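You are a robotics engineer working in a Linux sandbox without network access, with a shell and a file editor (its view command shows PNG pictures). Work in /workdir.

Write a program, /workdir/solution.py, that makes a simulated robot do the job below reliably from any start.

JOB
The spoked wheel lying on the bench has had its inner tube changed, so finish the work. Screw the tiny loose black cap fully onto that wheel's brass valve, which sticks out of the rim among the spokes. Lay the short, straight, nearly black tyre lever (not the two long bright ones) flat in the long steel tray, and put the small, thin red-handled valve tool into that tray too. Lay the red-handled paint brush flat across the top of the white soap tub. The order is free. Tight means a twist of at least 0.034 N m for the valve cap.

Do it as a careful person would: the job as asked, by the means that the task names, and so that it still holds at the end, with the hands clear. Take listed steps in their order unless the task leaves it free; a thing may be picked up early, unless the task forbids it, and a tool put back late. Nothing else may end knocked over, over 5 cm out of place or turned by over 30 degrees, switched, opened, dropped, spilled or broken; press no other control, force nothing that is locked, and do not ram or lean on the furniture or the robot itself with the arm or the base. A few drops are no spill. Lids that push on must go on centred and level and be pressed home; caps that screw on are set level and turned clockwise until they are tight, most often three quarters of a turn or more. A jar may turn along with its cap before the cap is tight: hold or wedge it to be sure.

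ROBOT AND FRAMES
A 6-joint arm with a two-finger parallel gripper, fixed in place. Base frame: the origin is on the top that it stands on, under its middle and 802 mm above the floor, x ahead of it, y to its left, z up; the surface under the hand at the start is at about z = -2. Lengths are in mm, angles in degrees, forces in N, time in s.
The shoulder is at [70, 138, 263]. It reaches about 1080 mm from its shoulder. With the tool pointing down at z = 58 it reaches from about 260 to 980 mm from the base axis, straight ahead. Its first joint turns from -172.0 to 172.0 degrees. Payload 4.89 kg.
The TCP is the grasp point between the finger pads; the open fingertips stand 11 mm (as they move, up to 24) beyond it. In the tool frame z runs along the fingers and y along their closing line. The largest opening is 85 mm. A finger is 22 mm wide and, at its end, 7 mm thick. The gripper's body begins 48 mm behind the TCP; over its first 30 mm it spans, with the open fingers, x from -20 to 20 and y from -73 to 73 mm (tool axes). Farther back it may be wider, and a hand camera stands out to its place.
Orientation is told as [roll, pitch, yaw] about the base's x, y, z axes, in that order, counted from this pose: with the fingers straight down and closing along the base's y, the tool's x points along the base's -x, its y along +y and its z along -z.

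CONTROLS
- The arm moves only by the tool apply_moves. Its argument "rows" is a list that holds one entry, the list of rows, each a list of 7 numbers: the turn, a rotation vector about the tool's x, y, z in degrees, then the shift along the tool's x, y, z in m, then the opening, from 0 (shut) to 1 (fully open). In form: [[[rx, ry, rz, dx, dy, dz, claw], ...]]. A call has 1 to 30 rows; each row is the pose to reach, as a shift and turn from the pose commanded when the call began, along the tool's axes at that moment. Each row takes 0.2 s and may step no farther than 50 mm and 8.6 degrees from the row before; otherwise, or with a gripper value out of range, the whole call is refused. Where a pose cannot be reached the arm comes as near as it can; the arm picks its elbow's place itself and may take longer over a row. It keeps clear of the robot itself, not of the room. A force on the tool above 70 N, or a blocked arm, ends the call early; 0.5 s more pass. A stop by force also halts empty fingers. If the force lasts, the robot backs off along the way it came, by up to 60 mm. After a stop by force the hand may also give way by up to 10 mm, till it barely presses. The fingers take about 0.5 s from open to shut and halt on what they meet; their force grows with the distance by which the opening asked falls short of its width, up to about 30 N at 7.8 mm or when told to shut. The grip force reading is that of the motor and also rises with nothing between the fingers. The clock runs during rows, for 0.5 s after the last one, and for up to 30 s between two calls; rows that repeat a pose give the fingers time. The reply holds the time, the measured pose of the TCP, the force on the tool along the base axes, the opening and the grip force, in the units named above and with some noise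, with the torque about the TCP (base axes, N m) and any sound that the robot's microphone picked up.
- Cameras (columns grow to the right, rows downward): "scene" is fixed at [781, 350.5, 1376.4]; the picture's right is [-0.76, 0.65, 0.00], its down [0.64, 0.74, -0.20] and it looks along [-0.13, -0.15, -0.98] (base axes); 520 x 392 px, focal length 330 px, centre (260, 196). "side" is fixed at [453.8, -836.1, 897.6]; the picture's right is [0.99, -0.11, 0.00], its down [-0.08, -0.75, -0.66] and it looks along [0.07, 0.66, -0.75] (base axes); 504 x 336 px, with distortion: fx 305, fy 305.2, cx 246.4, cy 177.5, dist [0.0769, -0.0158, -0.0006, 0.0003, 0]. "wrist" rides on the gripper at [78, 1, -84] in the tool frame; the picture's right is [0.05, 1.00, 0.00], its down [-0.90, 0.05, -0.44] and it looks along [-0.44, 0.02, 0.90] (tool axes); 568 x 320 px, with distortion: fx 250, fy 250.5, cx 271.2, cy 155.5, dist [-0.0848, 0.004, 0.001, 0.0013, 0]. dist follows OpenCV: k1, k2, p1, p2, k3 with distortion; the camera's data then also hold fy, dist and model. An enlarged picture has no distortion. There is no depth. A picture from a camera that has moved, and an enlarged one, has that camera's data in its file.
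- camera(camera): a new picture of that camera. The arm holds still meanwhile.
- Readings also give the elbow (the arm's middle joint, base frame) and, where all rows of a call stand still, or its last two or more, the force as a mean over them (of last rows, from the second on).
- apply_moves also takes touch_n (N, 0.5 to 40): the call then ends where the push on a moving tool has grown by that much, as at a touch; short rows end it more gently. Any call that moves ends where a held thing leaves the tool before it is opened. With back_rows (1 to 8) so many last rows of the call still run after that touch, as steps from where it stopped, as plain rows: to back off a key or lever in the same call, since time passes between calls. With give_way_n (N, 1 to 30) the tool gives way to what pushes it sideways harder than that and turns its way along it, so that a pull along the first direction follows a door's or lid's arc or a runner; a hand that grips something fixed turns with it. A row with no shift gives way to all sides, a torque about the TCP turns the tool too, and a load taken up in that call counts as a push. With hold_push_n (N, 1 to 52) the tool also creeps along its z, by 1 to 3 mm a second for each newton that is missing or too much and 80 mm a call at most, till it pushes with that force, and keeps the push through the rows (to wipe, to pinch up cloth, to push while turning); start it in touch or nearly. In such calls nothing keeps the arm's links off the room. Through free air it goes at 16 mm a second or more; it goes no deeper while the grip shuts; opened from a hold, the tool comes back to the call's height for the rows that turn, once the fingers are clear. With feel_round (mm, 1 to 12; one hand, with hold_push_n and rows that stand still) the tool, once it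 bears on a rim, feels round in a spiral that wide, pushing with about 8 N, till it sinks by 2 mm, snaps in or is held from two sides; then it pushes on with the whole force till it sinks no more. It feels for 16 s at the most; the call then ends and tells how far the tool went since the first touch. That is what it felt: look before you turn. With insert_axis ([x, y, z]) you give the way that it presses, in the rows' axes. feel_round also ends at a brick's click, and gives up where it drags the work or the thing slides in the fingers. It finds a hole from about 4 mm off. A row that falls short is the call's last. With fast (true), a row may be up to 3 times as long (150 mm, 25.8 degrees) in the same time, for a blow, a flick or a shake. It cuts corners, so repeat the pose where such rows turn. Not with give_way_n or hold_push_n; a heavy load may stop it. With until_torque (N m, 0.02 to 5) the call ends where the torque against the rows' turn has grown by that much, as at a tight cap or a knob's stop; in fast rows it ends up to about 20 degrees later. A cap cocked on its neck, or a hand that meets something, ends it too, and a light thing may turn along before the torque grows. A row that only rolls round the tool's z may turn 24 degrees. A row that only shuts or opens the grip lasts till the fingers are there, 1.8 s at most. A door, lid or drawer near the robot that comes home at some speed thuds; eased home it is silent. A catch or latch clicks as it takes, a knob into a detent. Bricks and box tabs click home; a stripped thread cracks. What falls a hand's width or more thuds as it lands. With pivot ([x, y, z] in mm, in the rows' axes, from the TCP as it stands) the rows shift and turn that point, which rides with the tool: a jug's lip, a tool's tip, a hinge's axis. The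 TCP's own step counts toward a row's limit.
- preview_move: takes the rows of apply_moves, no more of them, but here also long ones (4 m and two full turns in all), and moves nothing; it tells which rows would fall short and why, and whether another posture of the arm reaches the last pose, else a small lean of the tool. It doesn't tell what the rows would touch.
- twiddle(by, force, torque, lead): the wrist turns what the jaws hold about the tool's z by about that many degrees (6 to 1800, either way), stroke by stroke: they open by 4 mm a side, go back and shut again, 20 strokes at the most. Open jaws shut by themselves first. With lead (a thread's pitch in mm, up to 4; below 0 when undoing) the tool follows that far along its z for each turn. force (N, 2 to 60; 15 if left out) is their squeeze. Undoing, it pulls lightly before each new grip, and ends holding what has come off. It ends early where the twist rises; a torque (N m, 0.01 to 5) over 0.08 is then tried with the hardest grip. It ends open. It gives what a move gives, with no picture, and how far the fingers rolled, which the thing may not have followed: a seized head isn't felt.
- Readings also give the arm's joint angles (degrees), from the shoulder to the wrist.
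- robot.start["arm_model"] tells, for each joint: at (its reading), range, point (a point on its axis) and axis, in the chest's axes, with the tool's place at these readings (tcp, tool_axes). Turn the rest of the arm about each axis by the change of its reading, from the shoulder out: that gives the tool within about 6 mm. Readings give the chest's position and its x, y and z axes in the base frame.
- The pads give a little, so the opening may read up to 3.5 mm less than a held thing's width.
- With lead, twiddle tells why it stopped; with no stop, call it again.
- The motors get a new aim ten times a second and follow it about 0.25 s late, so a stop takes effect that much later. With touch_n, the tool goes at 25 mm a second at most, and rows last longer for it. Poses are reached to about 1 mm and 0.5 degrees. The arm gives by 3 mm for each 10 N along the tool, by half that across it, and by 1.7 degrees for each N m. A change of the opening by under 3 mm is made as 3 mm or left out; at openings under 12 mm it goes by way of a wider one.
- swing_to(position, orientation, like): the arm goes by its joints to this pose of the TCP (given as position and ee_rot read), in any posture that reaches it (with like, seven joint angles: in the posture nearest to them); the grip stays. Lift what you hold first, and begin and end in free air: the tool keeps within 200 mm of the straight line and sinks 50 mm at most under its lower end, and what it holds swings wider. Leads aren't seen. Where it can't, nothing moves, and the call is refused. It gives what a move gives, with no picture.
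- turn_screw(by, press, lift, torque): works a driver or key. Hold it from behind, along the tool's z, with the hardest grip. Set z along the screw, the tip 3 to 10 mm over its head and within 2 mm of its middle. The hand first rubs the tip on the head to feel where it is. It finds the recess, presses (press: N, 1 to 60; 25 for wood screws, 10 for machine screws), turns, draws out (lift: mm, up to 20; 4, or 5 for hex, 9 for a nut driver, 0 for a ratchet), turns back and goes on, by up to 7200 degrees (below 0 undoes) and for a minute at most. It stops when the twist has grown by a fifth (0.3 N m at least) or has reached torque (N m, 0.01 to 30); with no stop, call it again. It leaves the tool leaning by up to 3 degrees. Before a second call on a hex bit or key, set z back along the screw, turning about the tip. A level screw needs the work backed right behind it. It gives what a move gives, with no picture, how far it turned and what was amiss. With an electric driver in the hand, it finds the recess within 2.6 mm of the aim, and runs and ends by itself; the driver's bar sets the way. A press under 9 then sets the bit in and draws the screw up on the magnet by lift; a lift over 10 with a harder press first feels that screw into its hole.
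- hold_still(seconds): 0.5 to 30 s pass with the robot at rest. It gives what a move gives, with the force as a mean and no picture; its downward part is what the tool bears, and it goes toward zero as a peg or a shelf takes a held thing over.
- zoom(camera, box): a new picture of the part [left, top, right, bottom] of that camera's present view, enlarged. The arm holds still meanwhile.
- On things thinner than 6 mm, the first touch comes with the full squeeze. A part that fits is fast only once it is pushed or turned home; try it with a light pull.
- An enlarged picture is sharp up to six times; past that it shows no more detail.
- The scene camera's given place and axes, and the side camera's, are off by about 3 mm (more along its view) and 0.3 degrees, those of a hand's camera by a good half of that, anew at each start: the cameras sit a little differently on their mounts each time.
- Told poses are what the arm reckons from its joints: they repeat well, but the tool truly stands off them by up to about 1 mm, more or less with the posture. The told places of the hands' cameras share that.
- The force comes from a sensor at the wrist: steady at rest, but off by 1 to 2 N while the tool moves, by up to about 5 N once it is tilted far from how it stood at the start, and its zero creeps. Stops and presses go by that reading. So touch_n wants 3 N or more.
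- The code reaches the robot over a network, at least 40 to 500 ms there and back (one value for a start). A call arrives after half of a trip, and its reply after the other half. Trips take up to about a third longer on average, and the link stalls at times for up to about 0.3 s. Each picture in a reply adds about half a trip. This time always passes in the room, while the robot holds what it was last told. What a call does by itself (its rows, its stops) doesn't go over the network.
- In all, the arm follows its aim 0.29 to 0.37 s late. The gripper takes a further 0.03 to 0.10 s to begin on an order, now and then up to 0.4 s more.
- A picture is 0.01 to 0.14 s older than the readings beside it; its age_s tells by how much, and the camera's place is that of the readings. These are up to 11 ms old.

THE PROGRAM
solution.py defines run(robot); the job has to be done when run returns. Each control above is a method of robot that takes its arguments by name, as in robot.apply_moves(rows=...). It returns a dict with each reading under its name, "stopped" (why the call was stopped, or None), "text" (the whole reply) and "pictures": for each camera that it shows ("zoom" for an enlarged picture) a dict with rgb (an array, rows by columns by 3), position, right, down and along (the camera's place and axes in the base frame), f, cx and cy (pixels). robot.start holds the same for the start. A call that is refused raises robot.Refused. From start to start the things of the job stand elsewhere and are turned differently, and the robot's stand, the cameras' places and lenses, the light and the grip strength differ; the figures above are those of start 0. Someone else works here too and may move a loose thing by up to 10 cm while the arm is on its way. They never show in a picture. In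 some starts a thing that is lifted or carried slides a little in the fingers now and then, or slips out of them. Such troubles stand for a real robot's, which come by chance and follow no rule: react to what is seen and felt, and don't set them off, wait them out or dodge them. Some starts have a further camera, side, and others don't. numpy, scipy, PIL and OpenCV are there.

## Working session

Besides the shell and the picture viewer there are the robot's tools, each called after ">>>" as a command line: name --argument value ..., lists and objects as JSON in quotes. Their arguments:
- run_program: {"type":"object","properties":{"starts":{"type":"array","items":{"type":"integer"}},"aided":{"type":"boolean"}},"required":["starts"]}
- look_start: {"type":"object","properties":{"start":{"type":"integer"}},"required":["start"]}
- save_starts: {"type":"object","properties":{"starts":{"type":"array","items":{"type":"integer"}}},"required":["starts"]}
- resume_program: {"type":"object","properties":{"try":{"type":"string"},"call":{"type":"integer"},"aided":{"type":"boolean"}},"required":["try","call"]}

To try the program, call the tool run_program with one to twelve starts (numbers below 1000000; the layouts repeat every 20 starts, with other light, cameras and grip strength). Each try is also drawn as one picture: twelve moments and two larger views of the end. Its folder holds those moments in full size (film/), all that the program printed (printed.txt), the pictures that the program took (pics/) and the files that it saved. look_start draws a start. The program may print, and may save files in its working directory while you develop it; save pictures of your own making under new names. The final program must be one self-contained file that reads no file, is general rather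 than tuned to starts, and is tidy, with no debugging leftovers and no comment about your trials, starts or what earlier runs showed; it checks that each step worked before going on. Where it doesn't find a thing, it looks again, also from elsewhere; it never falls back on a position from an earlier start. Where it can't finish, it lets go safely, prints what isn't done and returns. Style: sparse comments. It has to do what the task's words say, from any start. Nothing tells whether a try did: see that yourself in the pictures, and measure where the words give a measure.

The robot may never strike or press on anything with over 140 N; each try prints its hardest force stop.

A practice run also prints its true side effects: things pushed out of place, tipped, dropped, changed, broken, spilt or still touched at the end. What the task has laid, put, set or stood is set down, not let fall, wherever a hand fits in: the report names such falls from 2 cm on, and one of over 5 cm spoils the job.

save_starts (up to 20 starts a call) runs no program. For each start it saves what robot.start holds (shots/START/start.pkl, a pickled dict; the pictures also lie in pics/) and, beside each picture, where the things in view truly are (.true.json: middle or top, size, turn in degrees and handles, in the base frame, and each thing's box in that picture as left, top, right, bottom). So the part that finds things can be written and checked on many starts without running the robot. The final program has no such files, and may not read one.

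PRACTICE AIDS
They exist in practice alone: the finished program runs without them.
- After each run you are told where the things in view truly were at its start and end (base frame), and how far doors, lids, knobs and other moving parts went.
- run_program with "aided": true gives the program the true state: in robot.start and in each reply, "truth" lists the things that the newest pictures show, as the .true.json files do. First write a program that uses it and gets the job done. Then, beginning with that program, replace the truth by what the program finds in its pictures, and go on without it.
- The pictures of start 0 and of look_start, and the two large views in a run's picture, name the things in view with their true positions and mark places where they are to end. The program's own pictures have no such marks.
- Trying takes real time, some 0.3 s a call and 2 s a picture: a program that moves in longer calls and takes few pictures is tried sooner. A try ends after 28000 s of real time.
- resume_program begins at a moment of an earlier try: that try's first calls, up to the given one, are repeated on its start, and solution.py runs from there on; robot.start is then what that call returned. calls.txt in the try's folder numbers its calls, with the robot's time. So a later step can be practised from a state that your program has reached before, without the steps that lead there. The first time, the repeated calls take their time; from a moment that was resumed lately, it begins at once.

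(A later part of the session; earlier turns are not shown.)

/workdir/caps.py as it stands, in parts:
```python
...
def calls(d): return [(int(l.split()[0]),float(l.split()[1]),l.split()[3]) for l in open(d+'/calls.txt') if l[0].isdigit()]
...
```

>>> run_program --starts '[122,123,128,129,131,133,135,136,138,139]'

```text
start 122: the program ran to its end; ended at 401 s after 170 calls; force stops 0; side effects: none; picture: runs/027_start122/film.png
truly, at the start (base frame, mm): worn tyre lever middle [615.0, -5.0, 108.0], turned 45.0 degrees; steel tray top [1043.0, 123.0, 0.0], turned 55.0 degrees; rear wheel middle [473.0, -148.0, 68.0], turned 45.0 degrees; red valve tool middle [865.0, -125.0, 2.0], turned -7.0 degrees; long steel tray middle [1043.0, 123.0, 21.0], turned 55.0 degrees; soap brush middle [872.0, 438.0, 4.0], turned -128.0 degrees; tyre soap tub middle [307.0, 187.0, 13.0], turned 54.0 degrees; sprocket nut middle [473.0, -109.0, 121.0], turned 45.0 degrees; third length of the rear tyre bead middle [427.0, 79.0, 92.0], turned to -0.0 degrees (shut 0.0, open 85.0); second length of the rear tyre bead middle [517.0, 80.0, 92.0], turned to -0.0 degrees (shut 0.0, open 85.0); sprocket nut middle [434.0, -149.0, 121.0], turned 45.0 degrees; fourth length of the rear tyre bead middle [343.0, 44.0, 92.0], turned to -0.0 degrees (shut 0.0, open 85.0); sprocket nut middle [512.0, -148.0, 121.0], turned 45.0 degrees; rear sprocket middle [473.0, -148.0, 114.0], turned 45.0 degrees; first length of the rear tyre bead middle [601.0, 46.0, 92.0], turned to -0.0 degrees (shut 0.0, open 85.0); sprocket nut middle [473.0, -187.0, 121.0], turned 45.0 degrees
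truly, at the end (base frame, mm): worn tyre lever middle [991.0, 88.0, 10.0], turned 55.0 degrees; steel tray top [1043.0, 123.0, 0.0], turned 55.0 degrees; rear wheel middle [473.0, -148.0, 68.0], turned 45.0 degrees; red valve tool middle [987.0, 43.0, 12.0], turned -135.0 degrees; long steel tray middle [1043.0, 123.0, 21.0], turned 55.0 degrees; soap brush middle [303.0, 182.0, 38.0], turned 54.0 degrees; tyre soap tub middle [307.0, 188.0, 13.0], turned 54.0 degrees; impact wrench direction switch middle [456.0, 468.0, 163.0], slid to 0.0 (shut 0.0, open 8.0); cordless impact wrench middle [451.0, 473.0, 140.0], turned 98.0 degrees; impact wrench trigger middle [448.0, 497.0, 151.0], slid to -0.0 (shut 0.0, open 7.0); impact socket middle [438.0, 573.0, 198.0], turned to -0.0 degrees (shut 0.0, open 360.0); third length of the rear tyre bead middle [426.0, 80.0, 92.0], turned to -0.0 degrees (shut 0.0, open 85.0); second length of the rear tyre bead middle [517.0, 80.0, 92.0], turned to -0.0 degrees (shut 0.0, open 85.0); battery pack middle [453.0, 463.0, 23.0], turned 98.0 degrees; fourth length of the rear tyre bead middle [343.0, 44.0, 92.0], turned to -0.0 degrees (shut 0.0, open 85.0); first length of the rear tyre bead middle [601.0, 46.0, 92.0], turned to -0.0 degrees (shut 0.0, open 85.0)
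truly, parts that move: third length of the rear tyre bead turns from 0 (shut) to 85 (open) degrees: -0 at the start, -0 to -0 on the way, -0 at the end; second length of the rear tyre bead turns from 0 (shut) to 85 (open) degrees: -0 at the start, -0 to -0 on the way, -0 at the end; fourth length of the rear tyre bead turns from 0 (shut) to 85 (open) degrees: -0 at the start, -0 to -0 on the way, -0 at the end; first length of the rear tyre bead turns from 0 (shut) to 85 (open) degrees: -0 at the start, -0 to -0 on the way, -0 at the end; ninth length of the rear tyre bead turns from 0 (shut) to 85 (open) degrees: -0 at the start, -0 to -0 on the way, -0 at the end; eighth length of the rear tyre bead turns from 0 (shut) to 85 (open) degrees: -0 at the start, -0 to -0 on the way, -0 at the end; tenth length of the rear tyre bead turns from 0 (shut) to 85 (open) degrees: -0 at the start, -0 to -0 on the way, -0 at the end; seventh length of the rear tyre bead turns from 0 (shut) to 85 (open) degrees: -0 at the start, -0 to -0 on the way, -0 at the end
All done.

start 123: the program ran to its end; ended at 507 s after 196 calls; force stops 0; side effects: none; picture: runs/027_start123/film.png
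truly, at the start (base frame, mm): worn tyre lever middle [605.0, -16.0, 104.0], turned 46.0 degrees; steel tray top [1019.0, 188.0, -5.0], turned 45.0 degrees; rear wheel middle [466.0, -160.0, 64.0], turned 46.0 degrees; red valve tool middle [785.0, -142.0, -3.0], turned 76.0 degrees; long steel tray middle [1019.0, 188.0, 16.0], turned 45.0 degrees; soap brush middle [935.0, 503.0, 1.0], turned -176.0 degrees; tyre soap tub middle [303.0, 198.0, 8.0], turned 170.0 degrees; impact socket middle [427.0, 449.0, 193.0], turned to -0.0 degrees (shut 0.0, open 360.0); impact wrench direction switch middle [384.0, 351.0, 158.0], slid to 0.0 (shut 0.0, open 8.0); impact wrench trigger middle [393.0, 380.0, 146.0], slid to -0.0 (shut 0.0, open 7.0); cordless impact wrench middle [383.0, 359.0, 135.0], turned 64.0 degrees; battery pack middle [577.0, 564.0, 63.0], turned 46.0 degrees; battery pack middle [378.0, 350.0, 18.0], turned 64.0 degrees; second length of the rear tyre bead middle [507.0, 69.0, 87.0], turned to -0.0 degrees (shut 0.0, open 85.0); third length of the rear tyre bead middle [416.0, 67.0, 87.0], turned to -0.0 degrees (shut 0.0, open 85.0); battery charger middle [595.0, 546.0, 13.0], turned 46.0 degrees
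truly, at the end (base frame, mm): worn tyre lever middle [962.0, 166.0, 6.0], turned 45.0 degrees; steel tray top [1019.0, 188.0, -5.0], turned 45.0 degrees; rear wheel middle [466.0, -160.0, 64.0], turned 46.0 degrees; red valve tool middle [973.0, 139.0, 7.0], turned 55.0 degrees; long steel tray middle [1019.0, 188.0, 16.0], turned 45.0 degrees; soap brush middle [297.0, 198.0, 33.0], turned -9.0 degrees; tyre soap tub middle [303.0, 198.0, 8.0], turned 170.0 degrees; cordless impact wrench middle [383.0, 359.0, 135.0], turned 64.0 degrees; impact socket middle [427.0, 449.0, 193.0], turned to -0.0 degrees (shut 0.0, open 360.0); impact wrench trigger middle [393.0, 380.0, 146.0], slid to -0.0 (shut 0.0, open 7.0); third length of the rear tyre bead middle [416.0, 67.0, 87.0], turned to -0.0 degrees (shut 0.0, open 85.0); second length of the rear tyre bead middle [507.0, 69.0, 87.0], turned to -0.0 degrees (shut 0.0, open 85.0); battery pack middle [378.0, 350.0, 18.0], turned 64.0 degrees; fourth length of the rear tyre bead middle [333.0, 30.0, 87.0], turned to -0.0 degrees (shut 0.0, open 85.0); first length of the rear tyre bead middle [591.0, 36.0, 87.0], turned to -0.0 degrees (shut 0.0, open 85.0); battery pack middle [577.0, 564.0, 63.0], turned 46.0 degrees
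truly, parts that move: impact socket turns from 0 (shut) to 360 (open) degrees: -0 at the start, -0 to -0 on the way, -0 at the end; impact wrench direction switch slides from 0 (shut) to 8 (open) mm: 0 at the start, 0 to 0 on the way, 0 at the end; impact wrench trigger slides from 0 (shut) to 7 (open) mm: -0 at the start, -0 to -0 on the way, -0 at the end; second length of the rear tyre bead turns from 0 (shut) to 85 (open) degrees: -0 at the start, -0 to -0 on the way, -0 at the end; third length of the rear tyre bead turns from 0 (shut) to 85 (open) degrees: -0 at the start, -0 to -0 on the way, -0 at the end; ninth length of the rear tyre bead turns from 0 (shut) to 85 (open) degrees: -0 at the start, -0 to -0 on the way, -0 at the end; eighth length of the rear tyre bead turns from 0 (shut) to 85 (open) degrees: -0 at the start, -0 to -0 on the way, -0 at the end; tenth length of the rear tyre bead turns from 0 (shut) to 85 (open) degrees: -0 at the start, -0 to -0 on the way, -0 at the end
All done.

start 128: the program ran to its end; ended at 480 s after 205 calls; force stops 0; side effects: none; picture: runs/027_start128/film.png
truly, at the start (base frame, mm): worn tyre lever middle [452.0, 129.0, 105.0], turned 92.0 degrees; steel tray top [623.0, 518.0, -6.0], turned 87.0 degrees; rear wheel middle [457.0, -71.0, 65.0], turned 92.0 degrees; red valve tool middle [637.0, 193.0, -4.0], turned 92.0 degrees; long steel tray middle [623.0, 518.0, 15.0], turned 87.0 degrees; soap brush middle [321.0, 410.0, -1.0], turned -71.0 degrees; tyre soap tub middle [148.0, 359.0, 8.0], turned 106.0 degrees; cordless impact wrench middle [19.0, 337.0, 134.0], turned 124.0 degrees; impact socket middle [-38.0, 420.0, 193.0], turned to -0.0 degrees (shut 0.0, open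 360.0); first length of the rear tyre bead middle [406.0, 155.0, 88.0], turned to -0.0 degrees (shut 0.0, open 85.0); second length of the rear tyre bead middle [323.0, 118.0, 88.0], turned to -0.0 degrees (shut 0.0, open 85.0); new inner tube middle [346.0, 546.0, 10.0]; sixteenth length of the rear tyre bead middle [496.0, 158.0, 88.0], turned to -0.0 degrees (shut 0.0, open 85.0); third length of the rear tyre bead middle [260.0, 53.0, 88.0], turned to -0.0 degrees (shut 0.0, open 85.0); battery pack middle [21.0, 517.0, 63.0], turned 92.0 degrees
truly, at the end (base frame, mm): worn tyre lever middle [602.0, 584.0, 10.0], turned 87.0 degrees; steel tray top [623.0, 518.0, -6.0], turned 87.0 degrees; rear wheel middle [457.0, -71.0, 65.0], turned 92.0 degrees; red valve tool middle [624.0, 452.0, 6.0], turned 87.0 degrees; long steel tray middle [623.0, 518.0, 15.0], turned 87.0 degrees; soap brush middle [146.0, 364.0, 37.0], turned -74.0 degrees; tyre soap tub middle [148.0, 359.0, 8.0], turned 106.0 degrees; impact socket middle [-38.0, 420.0, 193.0], turned to -0.0 degrees (shut 0.0, open 360.0); cordless impact wrench middle [19.0, 337.0, 134.0], turned 124.0 degrees; battery pack middle [21.0, 517.0, 63.0], turned 92.0 degrees; air chuck middle [35.0, 716.0, 147.0], turned 92.0 degrees; battery charger middle [46.0, 518.0, 13.0], turned 92.0 degrees; battery charger plug middle [-99.0, 584.0, 100.0], turned 92.0 degrees; battery pack middle [24.0, 328.0, 17.0], turned 124.0 degrees; new inner tube middle [346.0, 546.0, 10.0]
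truly, parts that move: impact socket turns from 0 (shut) to 360 (open) degrees: -0 at the start, -0 to -0 on the way, -0 at the end; first length of the rear tyre bead turns from 0 (shut) to 85 (open) degrees: -0 at the start, -0 to -0 on the way, -0 at the end; second length of the rear tyre bead turns from 0 (shut) to 85 (open) degrees: -0 at the start, -0 to -0 on the way, -0 at the end; sixteenth length of the rear tyre bead turns from 0 (shut) to 85 (open) degrees: -0 at the start, -0 to -0 on the way, -0 at the end; third length of the rear tyre bead turns from 0 (shut) to 85 (open) degrees: -0 at the start, -0 to -0 on the way, -0 at the end; seventh length of the rear tyre bead turns from 0 (shut) to 85 (open) degrees: -0 at the start, -0 to -0 on the way, -0 at the end; eighth length of the rear tyre bead turns from 0 (shut) to 85 (open) degrees: -0 at the start, -0 to -0 on the way, -0 at the end; sixth length of the rear tyre bead turns from 0 (shut) to 85 (open) degrees: -0 at the start, -0 to -0 on the way, -0 at the end
Trouble: the cap did not sink over the valve.
All done.

start 129: the program ran to its end; ended at 409 s after 167 calls; force stops 0; side effects: none; picture: runs/027_start129/film.png
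truly, at the start (base frame, mm): worn tyre lever middle [458.0, 279.0, 110.0], turned 85.0 degrees; steel tray top [722.0, 795.0, -1.0], turned 96.0 degrees; rear wheel middle [441.0, 80.0, 70.0], turned 85.0 degrees; red valve tool middle [720.0, 311.0, 1.0], turned -117.0 degrees; long steel tray middle [722.0, 795.0, 20.0], turned 96.0 degrees; soap brush middle [340.0, 662.0, 4.0], turned -85.0 degrees; tyre soap tub middle [64.0, 329.0, 13.0], turned 8.0 degrees; sprocket nut middle [471.0, 105.0, 122.0], turned 85.0 degrees; sprocket nut middle [416.0, 110.0, 122.0], turned 85.0 degrees; rear sprocket middle [441.0, 80.0, 115.0], turned 85.0 degrees; sprocket nut middle [466.0, 50.0, 122.0], turned 85.0 degrees; sprocket nut middle [411.0, 55.0, 122.0], turned 85.0 degrees; sixteenth length of the rear tyre bead middle [506.0, 304.0, 93.0], turned to -0.0 degrees (shut 0.0, open 85.0); fifteenth length of the rear tyre bead middle [586.0, 262.0, 93.0], turned to -0.0 degrees (shut 0.0, open 85.0); first length of the rear tyre bead middle [415.0, 311.0, 93.0], turned to -0.0 degrees (shut 0.0, open 85.0); fourteenth length of the rear tyre bead middle [645.0, 192.0, 93.0], turned to -0.0 degrees (shut 0.0, open 85.0)
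truly, at the end (base frame, mm): worn tyre lever middle [704.0, 735.0, 10.0], turned 96.0 degrees; steel tray top [722.0, 795.0, -1.0], turned 96.0 degrees; rear wheel middle [441.0, 80.0, 70.0], turned 85.0 degrees; red valve tool middle [732.0, 698.0, 11.0], turned -94.0 degrees; long steel tray middle [722.0, 795.0, 20.0], turned 96.0 degrees; soap brush middle [61.0, 335.0, 38.0], turned -82.0 degrees; tyre soap tub middle [64.0, 329.0, 13.0], turned 8.0 degrees; cordless impact wrench middle [45.0, 551.0, 139.0], turned 145.0 degrees; impact socket middle [-37.0, 609.0, 198.0], turned to -0.0 degrees (shut 0.0, open 360.0); battery pack middle [53.0, 545.0, 22.0], turned 145.0 degrees; battery pack middle [73.0, 713.0, 68.0], turned 85.0 degrees; third length of the rear tyre bead middle [259.0, 225.0, 93.0], turned to -0.0 degrees (shut 0.0, open 85.0); second length of the rear tyre bead middle [329.0, 284.0, 93.0], turned to -0.0 degrees (shut 0.0, open 85.0); battery charger middle [98.0, 711.0, 18.0], turned 85.0 degrees; fourth length of the rear tyre bead middle [218.0, 145.0, 93.0], turned to -0.0 degrees (shut 0.0, open 85.0); battery charger plug middle [-38.0, 793.0, 105.0], turned 85.0 degrees
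truly, parts that move: sixteenth length of the rear tyre bead turns from 0 (shut) to 85 (open) degrees: -0 at the start, -0 to -0 on the way, -0 at the end; fifteenth length of the rear tyre bead turns from 0 (shut) to 85 (open) degrees: -0 at the start, -0 to -0 on the way, -0 at the end; first length of the rear tyre bead turns from 0 (shut) to 85 (open) degrees: -0 at the start, -0 to -0 on the way, -0 at the end; fourteenth length of the rear tyre bead turns from 0 (shut) to 85 (open) degrees: -0 at the start, -0 to -0 on the way, -0 at the end; eighth length of the rear tyre bead turns from 0 (shut) to 85 (open) degrees: -0 at the start, -0 to -0 on the way, -0 at the end; ninth length of the rear tyre bead turns from 0 (shut) to 85 (open) degrees: -0 at the start, -0 to -0 on the way, -0 at the end; seventh length of the rear tyre bead turns from 0 (shut) to 85 (open) degrees: -0 at the start, -0 to -0 on the way, -0 at the end; tenth length of the rear tyre bead turns from 0 (shut) to 85 (open) degrees: -0 at the start, -0 to -0 on the way, -0 at the end
All done.

start 131: the program ran to its end; ended at 406 s after 167 calls; force stops 0; side effects: none; picture: runs/027_start131/film.png
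truly, at the start (base frame, mm): worn tyre lever middle [628.0, 65.0, 112.0], turned 48.0 degrees; steel tray top [1024.0, 290.0, 2.0], turned 52.0 degrees; rear wheel middle [494.0, -84.0, 72.0], turned 48.0 degrees; red valve tool middle [877.0, -84.0, 4.0], turned -122.0 degrees; long steel tray middle [1024.0, 290.0, 23.0], turned 52.0 degrees; soap brush middle [932.0, 499.0, 6.0], turned -149.0 degrees; tyre soap tub middle [319.0, 285.0, 15.0], turned -57.0 degrees; sprocket nut middle [492.0, -45.0, 125.0], turned 48.0 degrees; sprocket nut middle [533.0, -82.0, 125.0], turned 48.0 degrees; first length of the rear tyre bead middle [613.0, 116.0, 96.0], turned to -0.0 degrees (shut 0.0, open 85.0); second length of the rear tyre bead middle [528.0, 146.0, 96.0], turned to -0.0 degrees (shut 0.0, open 85.0); rear sprocket middle [494.0, -84.0, 118.0], turned 48.0 degrees; sixteenth length of the rear tyre bead middle [680.0, 55.0, 96.0], turned to -0.0 degrees (shut 0.0, open 85.0); sprocket nut middle [455.0, -86.0, 125.0], turned 48.0 degrees; third length of the rear tyre bead middle [437.0, 142.0, 96.0], turned to -0.0 degrees (shut 0.0, open 85.0); sprocket nut middle [496.0, -123.0, 125.0], turned 48.0 degrees
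truly, at the end (base frame, mm): worn tyre lever middle [968.0, 258.0, 12.0], turned 52.0 degrees; steel tray top [1024.0, 290.0, 2.0], turned 52.0 degrees; rear wheel middle [494.0, -84.0, 72.0], turned 48.0 degrees; red valve tool middle [989.0, 235.0, 14.0], turned 55.0 degrees; long steel tray middle [1024.0, 290.0, 23.0], turned 52.0 degrees; soap brush middle [323.0, 281.0, 40.0], turned 153.0 degrees; tyre soap tub middle [319.0, 285.0, 15.0], turned -57.0 degrees; impact wrench direction switch middle [477.0, 497.0, 165.0], slid to 0.0 (shut 0.0, open 8.0); cordless impact wrench middle [483.0, 501.0, 142.0], turned 0.0 degrees; impact wrench trigger middle [507.0, 501.0, 153.0], slid to -0.0 (shut 0.0, open 7.0); impact socket middle [583.0, 501.0, 200.0], turned to -0.0 degrees (shut 0.0, open 360.0); third length of the rear tyre bead middle [437.0, 142.0, 96.0], turned to -0.0 degrees (shut 0.0, open 85.0); second length of the rear tyre bead middle [527.0, 146.0, 96.0], turned to -0.0 degrees (shut 0.0, open 85.0); fourth length of the rear tyre bead middle [355.0, 103.0, 96.0], turned to -0.0 degrees (shut 0.0, open 85.0); first length of the rear tyre bead middle [613.0, 116.0, 96.0], turned to -0.0 degrees (shut 0.0, open 85.0); battery pack middle [473.0, 501.0, 25.0], turned 0.0 degrees
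truly, parts that move: first length of the rear tyre bead turns from 0 (shut) to 85 (open) degrees: -0 at the start, -0 to -0 on the way, -0 at the end; second length of the rear tyre bead turns from 0 (shut) to 85 (open) degrees: -0 at the start, -0 to -0 on the way, -0 at the end; sixteenth length of the rear tyre bead turns from 0 (shut) to 85 (open) degrees: -0 at the start, -0 to -0 on the way, -0 at the end; third length of the rear tyre bead turns from 0 (shut) to 85 (open) degrees: -0 at the start, -0 to -0 on the way, -0 at the end; ninth length of the rear tyre bead turns from 0 (shut) to 85 (open) degrees: -0 at the start, -0 to -0 on the way, -0 at the end; eighth length of the rear tyre bead turns from 0 (shut) to 85 (open) degrees: -0 at the start, -0 to -0 on the way, -0 at the end; tenth length of the rear tyre bead turns from 0 (shut) to 85 (open) degrees: -0 at the start, -0 to -0 on the way, -0 at the end; seventh length of the rear tyre bead turns from 0 (shut) to 85 (open) degrees: -0 at the start, -0 to -0 on the way, -0 at the end
All done.

start 133: the program ran to its end; ended at 433 s after 166 calls; force stops 0; side effects: none; picture: runs/027_start133/film.png
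truly, at the start (base frame, mm): worn tyre lever middle [626.0, -40.0, 110.0], turned 39.0 degrees; steel tray top [1042.0, 58.0, -1.0], turned -151.0 degrees; rear wheel middle [470.0, -165.0, 70.0], turned 39.0 degrees; red valve tool middle [821.0, -228.0, 1.0], turned -115.0 degrees; long steel tray middle [1042.0, 58.0, 20.0], turned -151.0 degrees; soap brush middle [769.0, 240.0, 4.0], turned -117.0 degrees; tyre soap tub middle [400.0, 292.0, 13.0], turned -54.0 degrees; third length of the rear tyre bead middle [449.0, 66.0, 93.0], turned to -0.0 degrees (shut 0.0, open 85.0); second length of the rear tyre bead middle [540.0, 57.0, 93.0], turned to -0.0 degrees (shut 0.0, open 85.0); sprocket nut middle [474.0, -127.0, 122.0], turned 39.0 degrees; fourth length of the rear tyre bead middle [362.0, 41.0, 93.0], turned to -0.0 degrees (shut 0.0, open 85.0); sprocket nut middle [431.0, -161.0, 122.0], turned 39.0 degrees; first length of the rear tyre bead middle [619.0, 13.0, 93.0], turned to -0.0 degrees (shut 0.0, open 85.0); sprocket nut middle [509.0, -170.0, 122.0], turned 39.0 degrees; rear sprocket middle [470.0, -165.0, 115.0], turned 39.0 degrees; fifth length of the rear tyre bead middle [292.0, -16.0, 93.0], turned to -0.0 degrees (shut 0.0, open 85.0)
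truly, at the end (base frame, mm): worn tyre lever middle [1002.0, 6.0, 14.0], turned 31.0 degrees; steel tray top [1042.0, 58.0, -1.0], turned -151.0 degrees; rear wheel middle [470.0, -165.0, 70.0], turned 39.0 degrees; red valve tool middle [951.0, 17.0, 5.0], turned 29.0 degrees; long steel tray middle [1042.0, 58.0, 20.0], turned -151.0 degrees; soap brush middle [402.0, 288.0, 38.0], turned 125.0 degrees; tyre soap tub middle [400.0, 292.0, 13.0], turned -54.0 degrees; impact wrench direction switch middle [531.0, 348.0, 163.0], slid to 0.0 (shut 0.0, open 8.0); cordless impact wrench middle [528.0, 355.0, 139.0], turned 75.0 degrees; impact socket middle [555.0, 452.0, 198.0], turned to -0.0 degrees (shut 0.0, open 360.0); third length of the rear tyre bead middle [450.0, 66.0, 93.0], turned to -0.0 degrees (shut 0.0, open 85.0); battery pack middle [526.0, 345.0, 22.0], turned 75.0 degrees; fourth length of the rear tyre bead middle [362.0, 41.0, 93.0], turned to -0.0 degrees (shut 0.0, open 85.0); second length of the rear tyre bead middle [540.0, 56.0, 93.0], turned to -0.0 degrees (shut 0.0, open 85.0); fifth length of the rear tyre bead middle [292.0, -16.0, 93.0], turned to -0.0 degrees (shut 0.0, open 85.0)
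truly, parts that move: third length of the rear tyre bead turns from 0 (shut) to 85 (open) degrees: -0 at the start, -0 to -0 on the way, -0 at the end; second length of the rear tyre bead turns from 0 (shut) to 85 (open) degrees: -0 at the start, -0 to -0 on the way, -0 at the end; fourth length of the rear tyre bead turns from 0 (shut) to 85 (open) degrees: -0 at the start, -0 to -0 on the way, -0 at the end; first length of the rear tyre bead turns from 0 (shut) to 85 (open) degrees: -0 at the start, -0 to -0 on the way, -0 at the end; fifth length of the rear tyre bead turns from 0 (shut) to 85 (open) degrees: -0 at the start, -0 to -0 on the way, -0 at the end; ninth length of the rear tyre bead turns from 0 (shut) to 85 (open) degrees: -0 at the start, -0 to -0 on the way, -0 at the end; eighth length of the rear tyre bead turns from 0 (shut) to 85 (open) degrees: -0 at the start, -0 to -0 on the way, -0 at the end; tenth length of the rear tyre bead turns from 0 (shut) to 85 (open) degrees: -0 at the start, -0 to -0 on the way, -0 at the end
All done.

start 135: the program ran to its end; ended at 499 s after 224 calls; force stops 0; side effects: none; picture: runs/027_start135/film.png
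truly, at the start (base frame, mm): worn tyre lever middle [607.0, -52.0, 106.0], turned 43.0 degrees; steel tray top [1000.0, 49.0, -5.0], turned -137.0 degrees; rear wheel middle [460.0, -188.0, 66.0], turned 43.0 degrees; red valve tool middle [705.0, -73.0, -3.0], turned 61.0 degrees; long steel tray middle [1000.0, 49.0, 16.0], turned -137.0 degrees; soap brush middle [752.0, 194.0, 0.0], turned 64.0 degrees; tyre soap tub middle [242.0, 341.0, 9.0], turned 171.0 degrees; second length of the rear tyre bead middle [515.0, 38.0, 90.0], turned to -0.0 degrees (shut 0.0, open 85.0); first length of the rear tyre bead middle [597.0, 0.0, 90.0], turned to -0.0 degrees (shut 0.0, open 85.0); third length of the rear tyre bead middle [424.0, 42.0, 90.0], turned to -0.0 degrees (shut 0.0, open 85.0); sixteenth length of the rear tyre bead middle [659.0, -67.0, 90.0], turned to -0.0 degrees (shut 0.0, open 85.0); cordless impact wrench middle [374.0, 375.0, 135.0], turned 79.0 degrees; fourth length of the rear tyre bead middle [339.0, 11.0, 90.0], turned to -0.0 degrees (shut 0.0, open 85.0); fifteenth length of the rear tyre bead middle [690.0, -152.0, 90.0], turned to -0.0 degrees (shut 0.0, open 85.0); impact socket middle [392.0, 473.0, 194.0], turned to -0.0 degrees (shut 0.0, open 360.0)
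truly, at the end (base frame, mm): worn tyre lever middle [974.0, -8.0, 10.0], turned 43.0 degrees; steel tray top [1000.0, 49.0, -5.0], turned -137.0 degrees; rear wheel middle [460.0, -188.0, 66.0], turned 43.0 degrees; red valve tool middle [921.0, -13.0, 1.0], turned 43.0 degrees; long steel tray middle [1000.0, 49.0, 16.0], turned -137.0 degrees; soap brush middle [242.0, 346.0, 34.0], turned -99.0 degrees; tyre soap tub middle [242.0, 341.0, 9.0], turned 171.0 degrees; impact socket middle [392.0, 473.0, 194.0], turned to -0.0 degrees (shut 0.0, open 360.0); impact wrench direction switch middle [376.0, 368.0, 159.0], slid to 0.0 (shut 0.0, open 8.0); cordless impact wrench middle [374.0, 375.0, 135.0], turned 79.0 degrees; battery pack middle [372.0, 365.0, 18.0], turned 79.0 degrees
truly, parts that move: second length of the rear tyre bead turns from 0 (shut) to 85 (open) degrees: -0 at the start, -0 to -0 on the way, -0 at the end; first length of the rear tyre bead turns from 0 (shut) to 85 (open) degrees: -0 at the start, -0 to -0 on the way, -0 at the end; third length of the rear tyre bead turns from 0 (shut) to 85 (open) degrees: -0 at the start, -0 to -0 on the way, -0 at the end; sixteenth length of the rear tyre bead turns from 0 (shut) to 85 (open) degrees: -0 at the start, -0 to -0 on the way, -0 at the end; fourth length of the rear tyre bead turns from 0 (shut) to 85 (open) degrees: -0 at the start, -0 to -0 on the way, -0 at the end; fifteenth length of the rear tyre bead turns from 0 (shut) to 85 (open) degrees: -0 at the start, -0 to -0 on the way, -0 at the end; impact socket turns from 0 (shut) to 360 (open) degrees: -0 at the start, -0 to -0 on the way, -0 at the end; eighth length of the rear tyre bead turns from 0 (shut) to 85 (open) degrees: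 -0 at the start, -0 to -0 on the way, -0 at the end
All done.

start 136: the program ran to its end; ended at 437 s after 166 calls; force stops 0; side effects: none; picture: runs/027_start136/film.png
truly, at the start (base frame, mm): worn tyre lever middle [607.0, -53.0, 110.0], turned 41.0 degrees; steel tray top [1067.0, 58.0, 0.0], turned 41.0 degrees; rear wheel middle [456.0, -184.0, 70.0], turned 41.0 degrees; red valve tool middle [858.0, -118.0, 2.0], turned 171.0 degrees; long steel tray middle [1067.0, 58.0, 21.0], turned 41.0 degrees; soap brush middle [835.0, 317.0, 5.0], turned -130.0 degrees; tyre soap tub middle [325.0, 201.0, 14.0], turned -11.0 degrees; eleventh length of the rear tyre bead middle [484.0, -415.0, 93.0], turned to -0.0 degrees (shut 0.0, open 85.0); twelfth length of the rear tyre bead middle [570.0, -386.0, 93.0], turned to -0.0 degrees (shut 0.0, open 85.0); tenth length of the rear tyre bead middle [394.0, -408.0, 93.0], turned to -0.0 degrees (shut 0.0, open 85.0); sprocket nut middle [453.0, -223.0, 123.0], turned 41.0 degrees; thirteenth length of the rear tyre bead middle [639.0, -327.0, 93.0], turned to -0.0 degrees (shut 0.0, open 85.0); ninth length of the rear tyre bead middle [313.0, -367.0, 93.0], turned to -0.0 degrees (shut 0.0, open 85.0); sprocket nut middle [495.0, -187.0, 123.0], turned 41.0 degrees; rear sprocket middle [456.0, -184.0, 115.0], turned 41.0 degrees; sprocket nut middle [417.0, -181.0, 123.0], turned 41.0 degrees
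truly, at the end (base frame, mm): worn tyre lever middle [1006.0, 37.0, 11.0], turned 41.0 degrees; steel tray top [1067.0, 58.0, 0.0], turned 41.0 degrees; rear wheel middle [456.0, -184.0, 70.0], turned 41.0 degrees; red valve tool middle [994.0, -8.0, 12.0], turned -149.0 degrees; long steel tray middle [1067.0, 58.0, 21.0], turned 41.0 degrees; soap brush middle [331.0, 198.0, 39.0], turned 169.0 degrees; tyre soap tub middle [325.0, 201.0, 14.0], turned -11.0 degrees; impact wrench direction switch middle [479.0, 421.0, 164.0], slid to 0.0 (shut 0.0, open 8.0); cordless impact wrench middle [483.0, 427.0, 140.0], turned 23.0 degrees; impact wrench trigger middle [505.0, 436.0, 152.0], slid to -0.0 (shut 0.0, open 7.0); impact socket middle [576.0, 466.0, 199.0], turned to -0.0 degrees (shut 0.0, open 360.0); third length of the rear tyre bead middle [427.0, 47.0, 93.0], turned to -0.0 degrees (shut 0.0, open 85.0); second length of the rear tyre bead middle [518.0, 40.0, 93.0], turned to -0.0 degrees (shut 0.0, open 85.0); fourth length of the rear tyre bead middle [341.0, 18.0, 93.0], turned to -0.0 degrees (shut 0.0, open 85.0); first length of the rear tyre bead middle [599.0, -1.0, 93.0], turned to -0.0 degrees (shut 0.0, open 85.0); battery pack middle [474.0, 423.0, 23.0], turned 23.0 degrees
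truly, parts that move: eleventh length of the rear tyre bead turns from 0 (shut) to 85 (open) degrees: -0 at the start, -0 to -0 on the way, -0 at the end; twelfth length of the rear tyre bead turns from 0 (shut) to 85 (open) degrees: -0 at the start, -0 to -0 on the way, -0 at the end; tenth length of the rear tyre bead turns from 0 (shut) to 85 (open) degrees: -0 at the start, -0 to -0 on the way, -0 at the end; thirteenth length of the rear tyre bead turns from 0 (shut) to 85 (open) degrees: -0 at the start, -0 to -0 on the way, -0 at the end; ninth length of the rear tyre bead turns from 0 (shut) to 85 (open) degrees: -0 at the start, -0 to -0 on the way, -0 at the end; eighth length of the rear tyre bead turns from 0 (shut) to 85 (open) degrees: -0 at the start, -0 to -0 on the way, -0 at the end; seventh length of the rear tyre bead turns from 0 (shut) to 85 (open) degrees: -0 at the start, -0 to -0 on the way, -0 at the end; fourteenth length of the rear tyre bead turns from 0 (shut) to 85 (open) degrees: -0 at the start, -0 to -0 on the way, -0 at the end
All done.

start 138: the program ran to its end; ended at 419 s after 166 calls; force stops 0; side effects: none; picture: runs/027_start138/film.png
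truly, at the start (base frame, mm): worn tyre lever middle [599.0, 14.0, 108.0], turned 49.0 degrees; steel tray top [1064.0, 325.0, -1.0], turned 51.0 degrees; rear wheel middle [467.0, -138.0, 68.0], turned 49.0 degrees; red valve tool middle [890.0, -90.0, 1.0], turned -41.0 degrees; long steel tray middle [1064.0, 325.0, 20.0], turned 51.0 degrees; soap brush middle [714.0, 302.0, 3.0], turned 48.0 degrees; tyre soap tub middle [314.0, 228.0, 12.0], turned -119.0 degrees; sprocket nut middle [470.0, -177.0, 121.0], turned 49.0 degrees; eleventh length of the rear tyre bead middle [529.0, -362.0, 92.0], turned to -0.0 degrees (shut 0.0, open 85.0); sprocket nut middle [506.0, -135.0, 121.0], turned 49.0 degrees; tenth length of the rear tyre bead middle [439.0, -369.0, 92.0], turned to -0.0 degrees (shut 0.0, open 85.0); sprocket nut middle [428.0, -141.0, 121.0], turned 49.0 degrees; rear sprocket middle [467.0, -138.0, 114.0], turned 49.0 degrees; twelfth length of the rear tyre bead middle [610.0, -321.0, 92.0], turned to -0.0 degrees (shut 0.0, open 85.0); sprocket nut middle [465.0, -99.0, 121.0], turned 49.0 degrees; ninth length of the rear tyre bead middle [352.0, -340.0, 92.0], turned to -0.0 degrees (shut 0.0, open 85.0)
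truly, at the end (base frame, mm): worn tyre lever middle [1007.0, 295.0, 10.0], turned 49.0 degrees; steel tray top [1064.0, 325.0, -1.0], turned 51.0 degrees; rear wheel middle [467.0, -138.0, 68.0], turned 49.0 degrees; red valve tool middle [1024.0, 274.0, 11.0], turned 51.0 degrees; long steel tray middle [1064.0, 325.0, 20.0], turned 51.0 degrees; soap brush middle [310.0, 223.0, 37.0], turned 60.0 degrees; tyre soap tub middle [314.0, 228.0, 12.0], turned -119.0 degrees; cordless impact wrench middle [415.0, 408.0, 139.0], turned 95.0 degrees; impact socket middle [407.0, 508.0, 197.0], turned to -0.0 degrees (shut 0.0, open 360.0); second length of the rear tyre bead middle [496.0, 93.0, 92.0], turned to -0.0 degrees (shut 0.0, open 85.0); third length of the rear tyre bead middle [406.0, 86.0, 92.0], turned to -0.0 degrees (shut 0.0, open 85.0); first length of the rear tyre bead middle [582.0, 64.0, 92.0], turned to -0.0 degrees (shut 0.0, open 85.0); fourth length of the rear tyre bead middle [325.0, 46.0, 92.0], turned to -0.0 degrees (shut 0.0, open 85.0); battery pack middle [416.0, 398.0, 22.0], turned 95.0 degrees; sixteenth length of the rear tyre bead middle [651.0, 5.0, 92.0], turned to -0.0 degrees (shut 0.0, open 85.0); sprocket nut middle [465.0, -99.0, 121.0], turned 49.0 degrees
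truly, parts that move: eleventh length of the rear tyre bead turns from 0 (shut) to 85 (open) degrees: -0 at the start, -0 to -0 on the way, -0 at the end; tenth length of the rear tyre bead turns from 0 (shut) to 85 (open) degrees: -0 at the start, -0 to -0 on the way, -0 at the end; twelfth length of the rear tyre bead turns from 0 (shut) to 85 (open) degrees: -0 at the start, -0 to -0 on the way, -0 at the end; ninth length of the rear tyre bead turns from 0 (shut) to 85 (open) degrees: -0 at the start, -0 to -0 on the way, -0 at the end; eighth length of the rear tyre bead turns from 0 (shut) to 85 (open) degrees: -0 at the start, -0 to -0 on the way, -0 at the end; seventh length of the rear tyre bead turns from 0 (shut) to 85 (open) degrees: -0 at the start, -0 to -0 on the way, -0 at the end; thirteenth length of the rear tyre bead turns from 0 (shut) to 85 (open) degrees: -0 at the start, -0 to -0 on the way, -0 at the end; fourteenth length of the rear tyre bead turns from 0 (shut) to 85 (open) degrees: -0 at the start, -0 to -0 on the way, -0 at the end
All done.

start 139: the program ran to its end; ended at 417 s after 169 calls; force stops 0; side effects: none; picture: runs/027_start139/film.png
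truly, at the start (base frame, mm): worn tyre lever middle [628.0, -11.0, 109.0], turned 41.0 degrees; steel tray top [1038.0, 169.0, -2.0], turned 36.0 degrees; rear wheel middle [478.0, -144.0, 69.0], turned 41.0 degrees; red valve tool middle [869.0, -120.0, 0.0], turned 11.0 degrees; long steel tray middle [1038.0, 169.0, 19.0], turned 36.0 degrees; soap brush middle [800.0, 310.0, 3.0], turned -114.0 degrees; tyre soap tub middle [288.0, 358.0, 12.0], turned -123.0 degrees; sprocket nut middle [517.0, -146.0, 121.0], turned 41.0 degrees; sprocket nut middle [475.0, -183.0, 121.0], turned 41.0 degrees; rear sprocket middle [478.0, -144.0, 114.0], turned 41.0 degrees; sprocket nut middle [480.0, -105.0, 121.0], turned 41.0 degrees; sprocket nut middle [439.0, -142.0, 121.0], turned 41.0 degrees; thirteenth length of the rear tyre bead middle [663.0, -285.0, 92.0], turned to -0.0 degrees (shut 0.0, open 85.0); fourteenth length of the rear tyre bead middle [703.0, -203.0, 92.0], turned to -0.0 degrees (shut 0.0, open 85.0); twelfth length of the rear tyre bead middle [595.0, -345.0, 92.0], turned to -0.0 degrees (shut 0.0, open 85.0); fifteenth length of the rear tyre bead middle [708.0, -113.0, 92.0], turned to -0.0 degrees (shut 0.0, open 85.0)
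truly, at the end (base frame, mm): worn tyre lever middle [977.0, 154.0, 9.0], turned 37.0 degrees; steel tray top [1038.0, 169.0, -2.0], turned 36.0 degrees; rear wheel middle [477.0, -144.0, 69.0], turned 41.0 degrees; red valve tool middle [984.0, 130.0, 10.0], turned 46.0 degrees; long steel tray middle [1038.0, 169.0, 19.0], turned 36.0 degrees; soap brush middle [293.0, 353.0, 37.0], turned 150.0 degrees; tyre soap tub middle [287.0, 358.0, 12.0], turned -123.0 degrees; impact wrench direction switch middle [454.0, 487.0, 162.0], slid to 0.0 (shut 0.0, open 8.0); cordless impact wrench middle [460.0, 492.0, 138.0], turned 8.0 degrees; impact wrench trigger middle [483.0, 495.0, 150.0], slid to -0.0 (shut 0.0, open 7.0); impact socket middle [559.0, 505.0, 197.0], turned to -0.0 degrees (shut 0.0, open 360.0); battery pack middle [450.0, 490.0, 21.0], turned 8.0 degrees; third length of the rear tyre bead middle [446.0, 87.0, 92.0], turned to -0.0 degrees (shut 0.0, open 85.0); fourth length of the rear tyre bead middle [360.0, 57.0, 92.0], turned to -0.0 degrees (shut 0.0, open 85.0); second length of the rear tyre bead middle [537.0, 81.0, 92.0], turned to -0.0 degrees (shut 0.0, open 85.0)
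truly, parts that move: thirteenth length of the rear tyre bead turns from 0 (shut) to 85 (open) degrees: -0 at the start, -0 to -0 on the way, -0 at the end; fourteenth length of the rear tyre bead turns from 0 (shut) to 85 (open) degrees: -0 at the start, -0 to -0 on the way, -0 at the end; twelfth length of the rear tyre bead turns from 0 (shut) to 85 (open) degrees: -0 at the start, -0 to -0 on the way, -0 at the end; fifteenth length of the rear tyre bead turns from 0 (shut) to 85 (open) degrees: -0 at the start, -0 to -0 on the way, -0 at the end; ninth length of the rear tyre bead turns from 0 (shut) to 85 (open) degrees: -0 at the start, -0 to -0 on the way, -0 at the end; eighth length of the rear tyre bead turns from 0 (shut) to 85 (open) degrees: -0 at the start, -0 to -0 on the way, -0 at the end; tenth length of the rear tyre bead turns from 0 (shut) to 85 (open) degrees: -0 at the start, -0 to -0 on the way, -0 at the end; seventh length of the rear tyre bead turns from 0 (shut) to 85 (open) degrees: -0 at the start, -0 to -0 on the way, -0 at the end
All done.
```

```bash
cd /workdir && python caps.py 027; cat caps.py | head -20; python - <<'E'
for s in (128,135):
    L=[l.split() for l in open(f'/workdir/runs/027_start{s}/calls.txt')]
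    print(s,' '.join((l[0]+':' if int(l[0])%20==0 else '')+l[3][0]+(l[3][1] if l[3][0]=='t' else '') for l in L if len(l)>3 and l[0].isdigit()).replace(' ',''))
E
```

```text
runs/027_start122 twiddle s [56, 12]
runs/027_start123 twiddle s [53, 11]
runs/027_start128 twiddle s [56, 12]
runs/027_start129 twiddle s [53, 12]
runs/027_start131 twiddle s [55, 12]
runs/027_start133 twiddle s [56, 12]
runs/027_start135 twiddle s [55, 11]
runs/027_start136 twiddle s [56, 13]
runs/027_start138 twiddle s [55, 11]
runs/027_start139 twiddle s [55, 11]
import sys,json
from t0 import *
def pic(d,n):
    k=[c[0] for c in calls(d) if c[2] in ('zoom','camera')].index(n)
    f=[x for x in sorted(glob.glob(d+'/pics/*.png')) if '/000_' not in x][k]; p=json.load(open(f[:-3]+'json')); p['rgb']=cv2.imread(f)[...,::-1].copy(); return p
def calls(d): return [(int(l.split()[0]),float(l.split()[1]),l.split()[3]) for l in open(d+'/calls.txt') if l[0].isdigit()]
if __name__=='__main__':
    ims=[]
    for d in sorted(glob.glob('runs/%s_*'%sys.argv[1])):
        C=calls(d); T=[i for i,c in enumerate(C) if c[2]=='twiddle']
        Z=[c[0] for c in C[T[-1]:] if c[2]=='zoom'][:2]; B=[c[0] for c in C[:T[0]] if c[2]=='zoom'][-1]
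        print(d,'twiddle s',[round(C[i][1]-C[i-1][1]) for i in T])
        for n in (B,Z[1]):
            im=pic(d,n)['rgb']; h,w=im.shape[:2]; im=cv2.resize(im[h//2-130:h//2+130,w//2-130:w//2+130],(150,150),interpolation=cv2.INTER_AREA)
            cv2.putText(im,d.split('start')[1],(3,14),0,.5,(0,255,0),1); ims.append(im)
    grid(ims,10)
def armview(d,n,opening=85):
    s=int(d.split('start')[1]); p0=json.load(open(d+'/pics/000_wrist.json')); p=pic(d,n)
    a=Arm.__new__(Arm); L=load(glob.glob('runs/020_start%d'%s)[0]); l=[x for x in L if x['cam']=='wrist' and 'examine' in x['stack']][0]
    h=Hand(*l['hand']); v=View(l['pic']); eye,ax=h.local(v.eye)[0],v.axes@h.axes
128 aaczzzzzzzzzazazaza20:zazazaaaaaaacacacaca40:cacaaacaaaaaacaaaaaa60:aaacacacacacaaaacaaz80:aaaaazaaaaaaaaaaaaca100:caaacaazaaaaazaaaaaa120:twtwaaazazacacacacaaac140:aaaaaaaacacacaaaaaaa160:aacacacacacacacaaaca180:aaaaaaacaaaaaaaaaaaa200:aacaca
135 aczzzzzzzzzazazazaz20:azazaaaaaaacacacacac40:acaaacaaaaaacacacaaa60:aaaaaacacacacacaaaca80:azaaaaazaaaaaatwtwaaaz100:azacacaaczzzzzzzzzac120:zzzzzzzzzaczzzzacaca140:caaacaaaaaaaaaaaaaaa160:cacaaacaaaaaaaacaaaa180:aaaaacacacacacacacaa200:aacaaaaaaaacaaaaaaaa220:acaca
```

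View /workdir/pics/a.png

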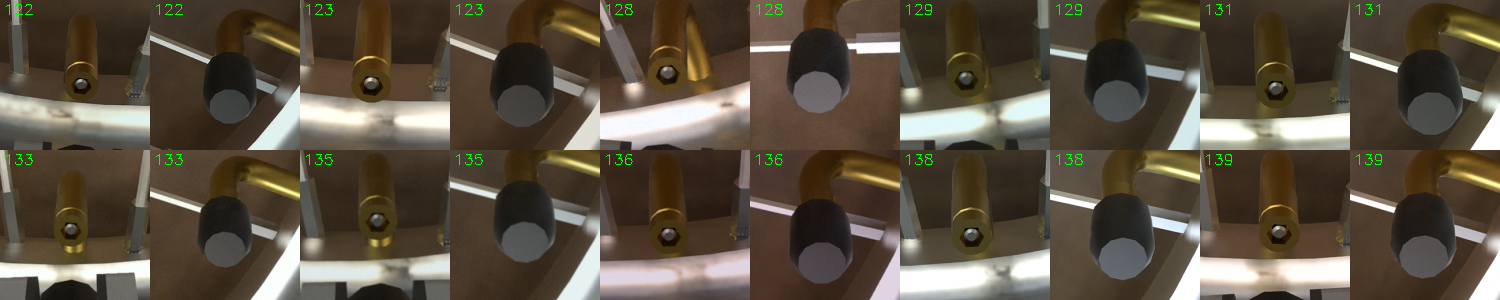

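```bash
cd /workdir && python - <<'E'
import glob,cv2,numpy as np
F=sorted(glob.glob('runs/027_start128/pics/*wrist.png'))[-2:]
cv2.imwrite('pics/b.png',np.hstack([cv2.imread(f) for f in F]))
E
grep -h "lies_right (brush\|lower (H" runs/*_start{8,28,48,108}/log.txt 2>/dev/null | tail -8; grep -h -B1 "lies_right (brush" runs/*_start{8,28,48,108}/log.txt 2>/dev/null
```

```text
  lower (H[602.5 584.1  31.5] z[ -1 -13 -99]) -> -3.67
  lower (H[621.7 442.9  29.8] z[ -2 -38 -92]) -> -0.00
  lower (H[156.7 334.7  49.1] z[   0    0 -100]) -> 6.87
  lies_right (brush, soap tub) -> True
  lower (H[602.8 582.9  30. ] z[ -1 -13 -99]) -> -1.74
  lower (H[621.5 445.   28.4] z[ -2 -38 -92]) -> 0.20
  lower (H[154.8 340.6  48.5] z[  3 -13 -99]) -> 8.80
  lies_right (brush, soap tub) -> True
  examine (brush, [147.7 367.4  26.8 285.3   0. ]) -> True
  lies_right (brush, soap tub) -> True
--
  settle (brush, (., .)) -> True
  lies_right (brush, soap tub) -> True
```

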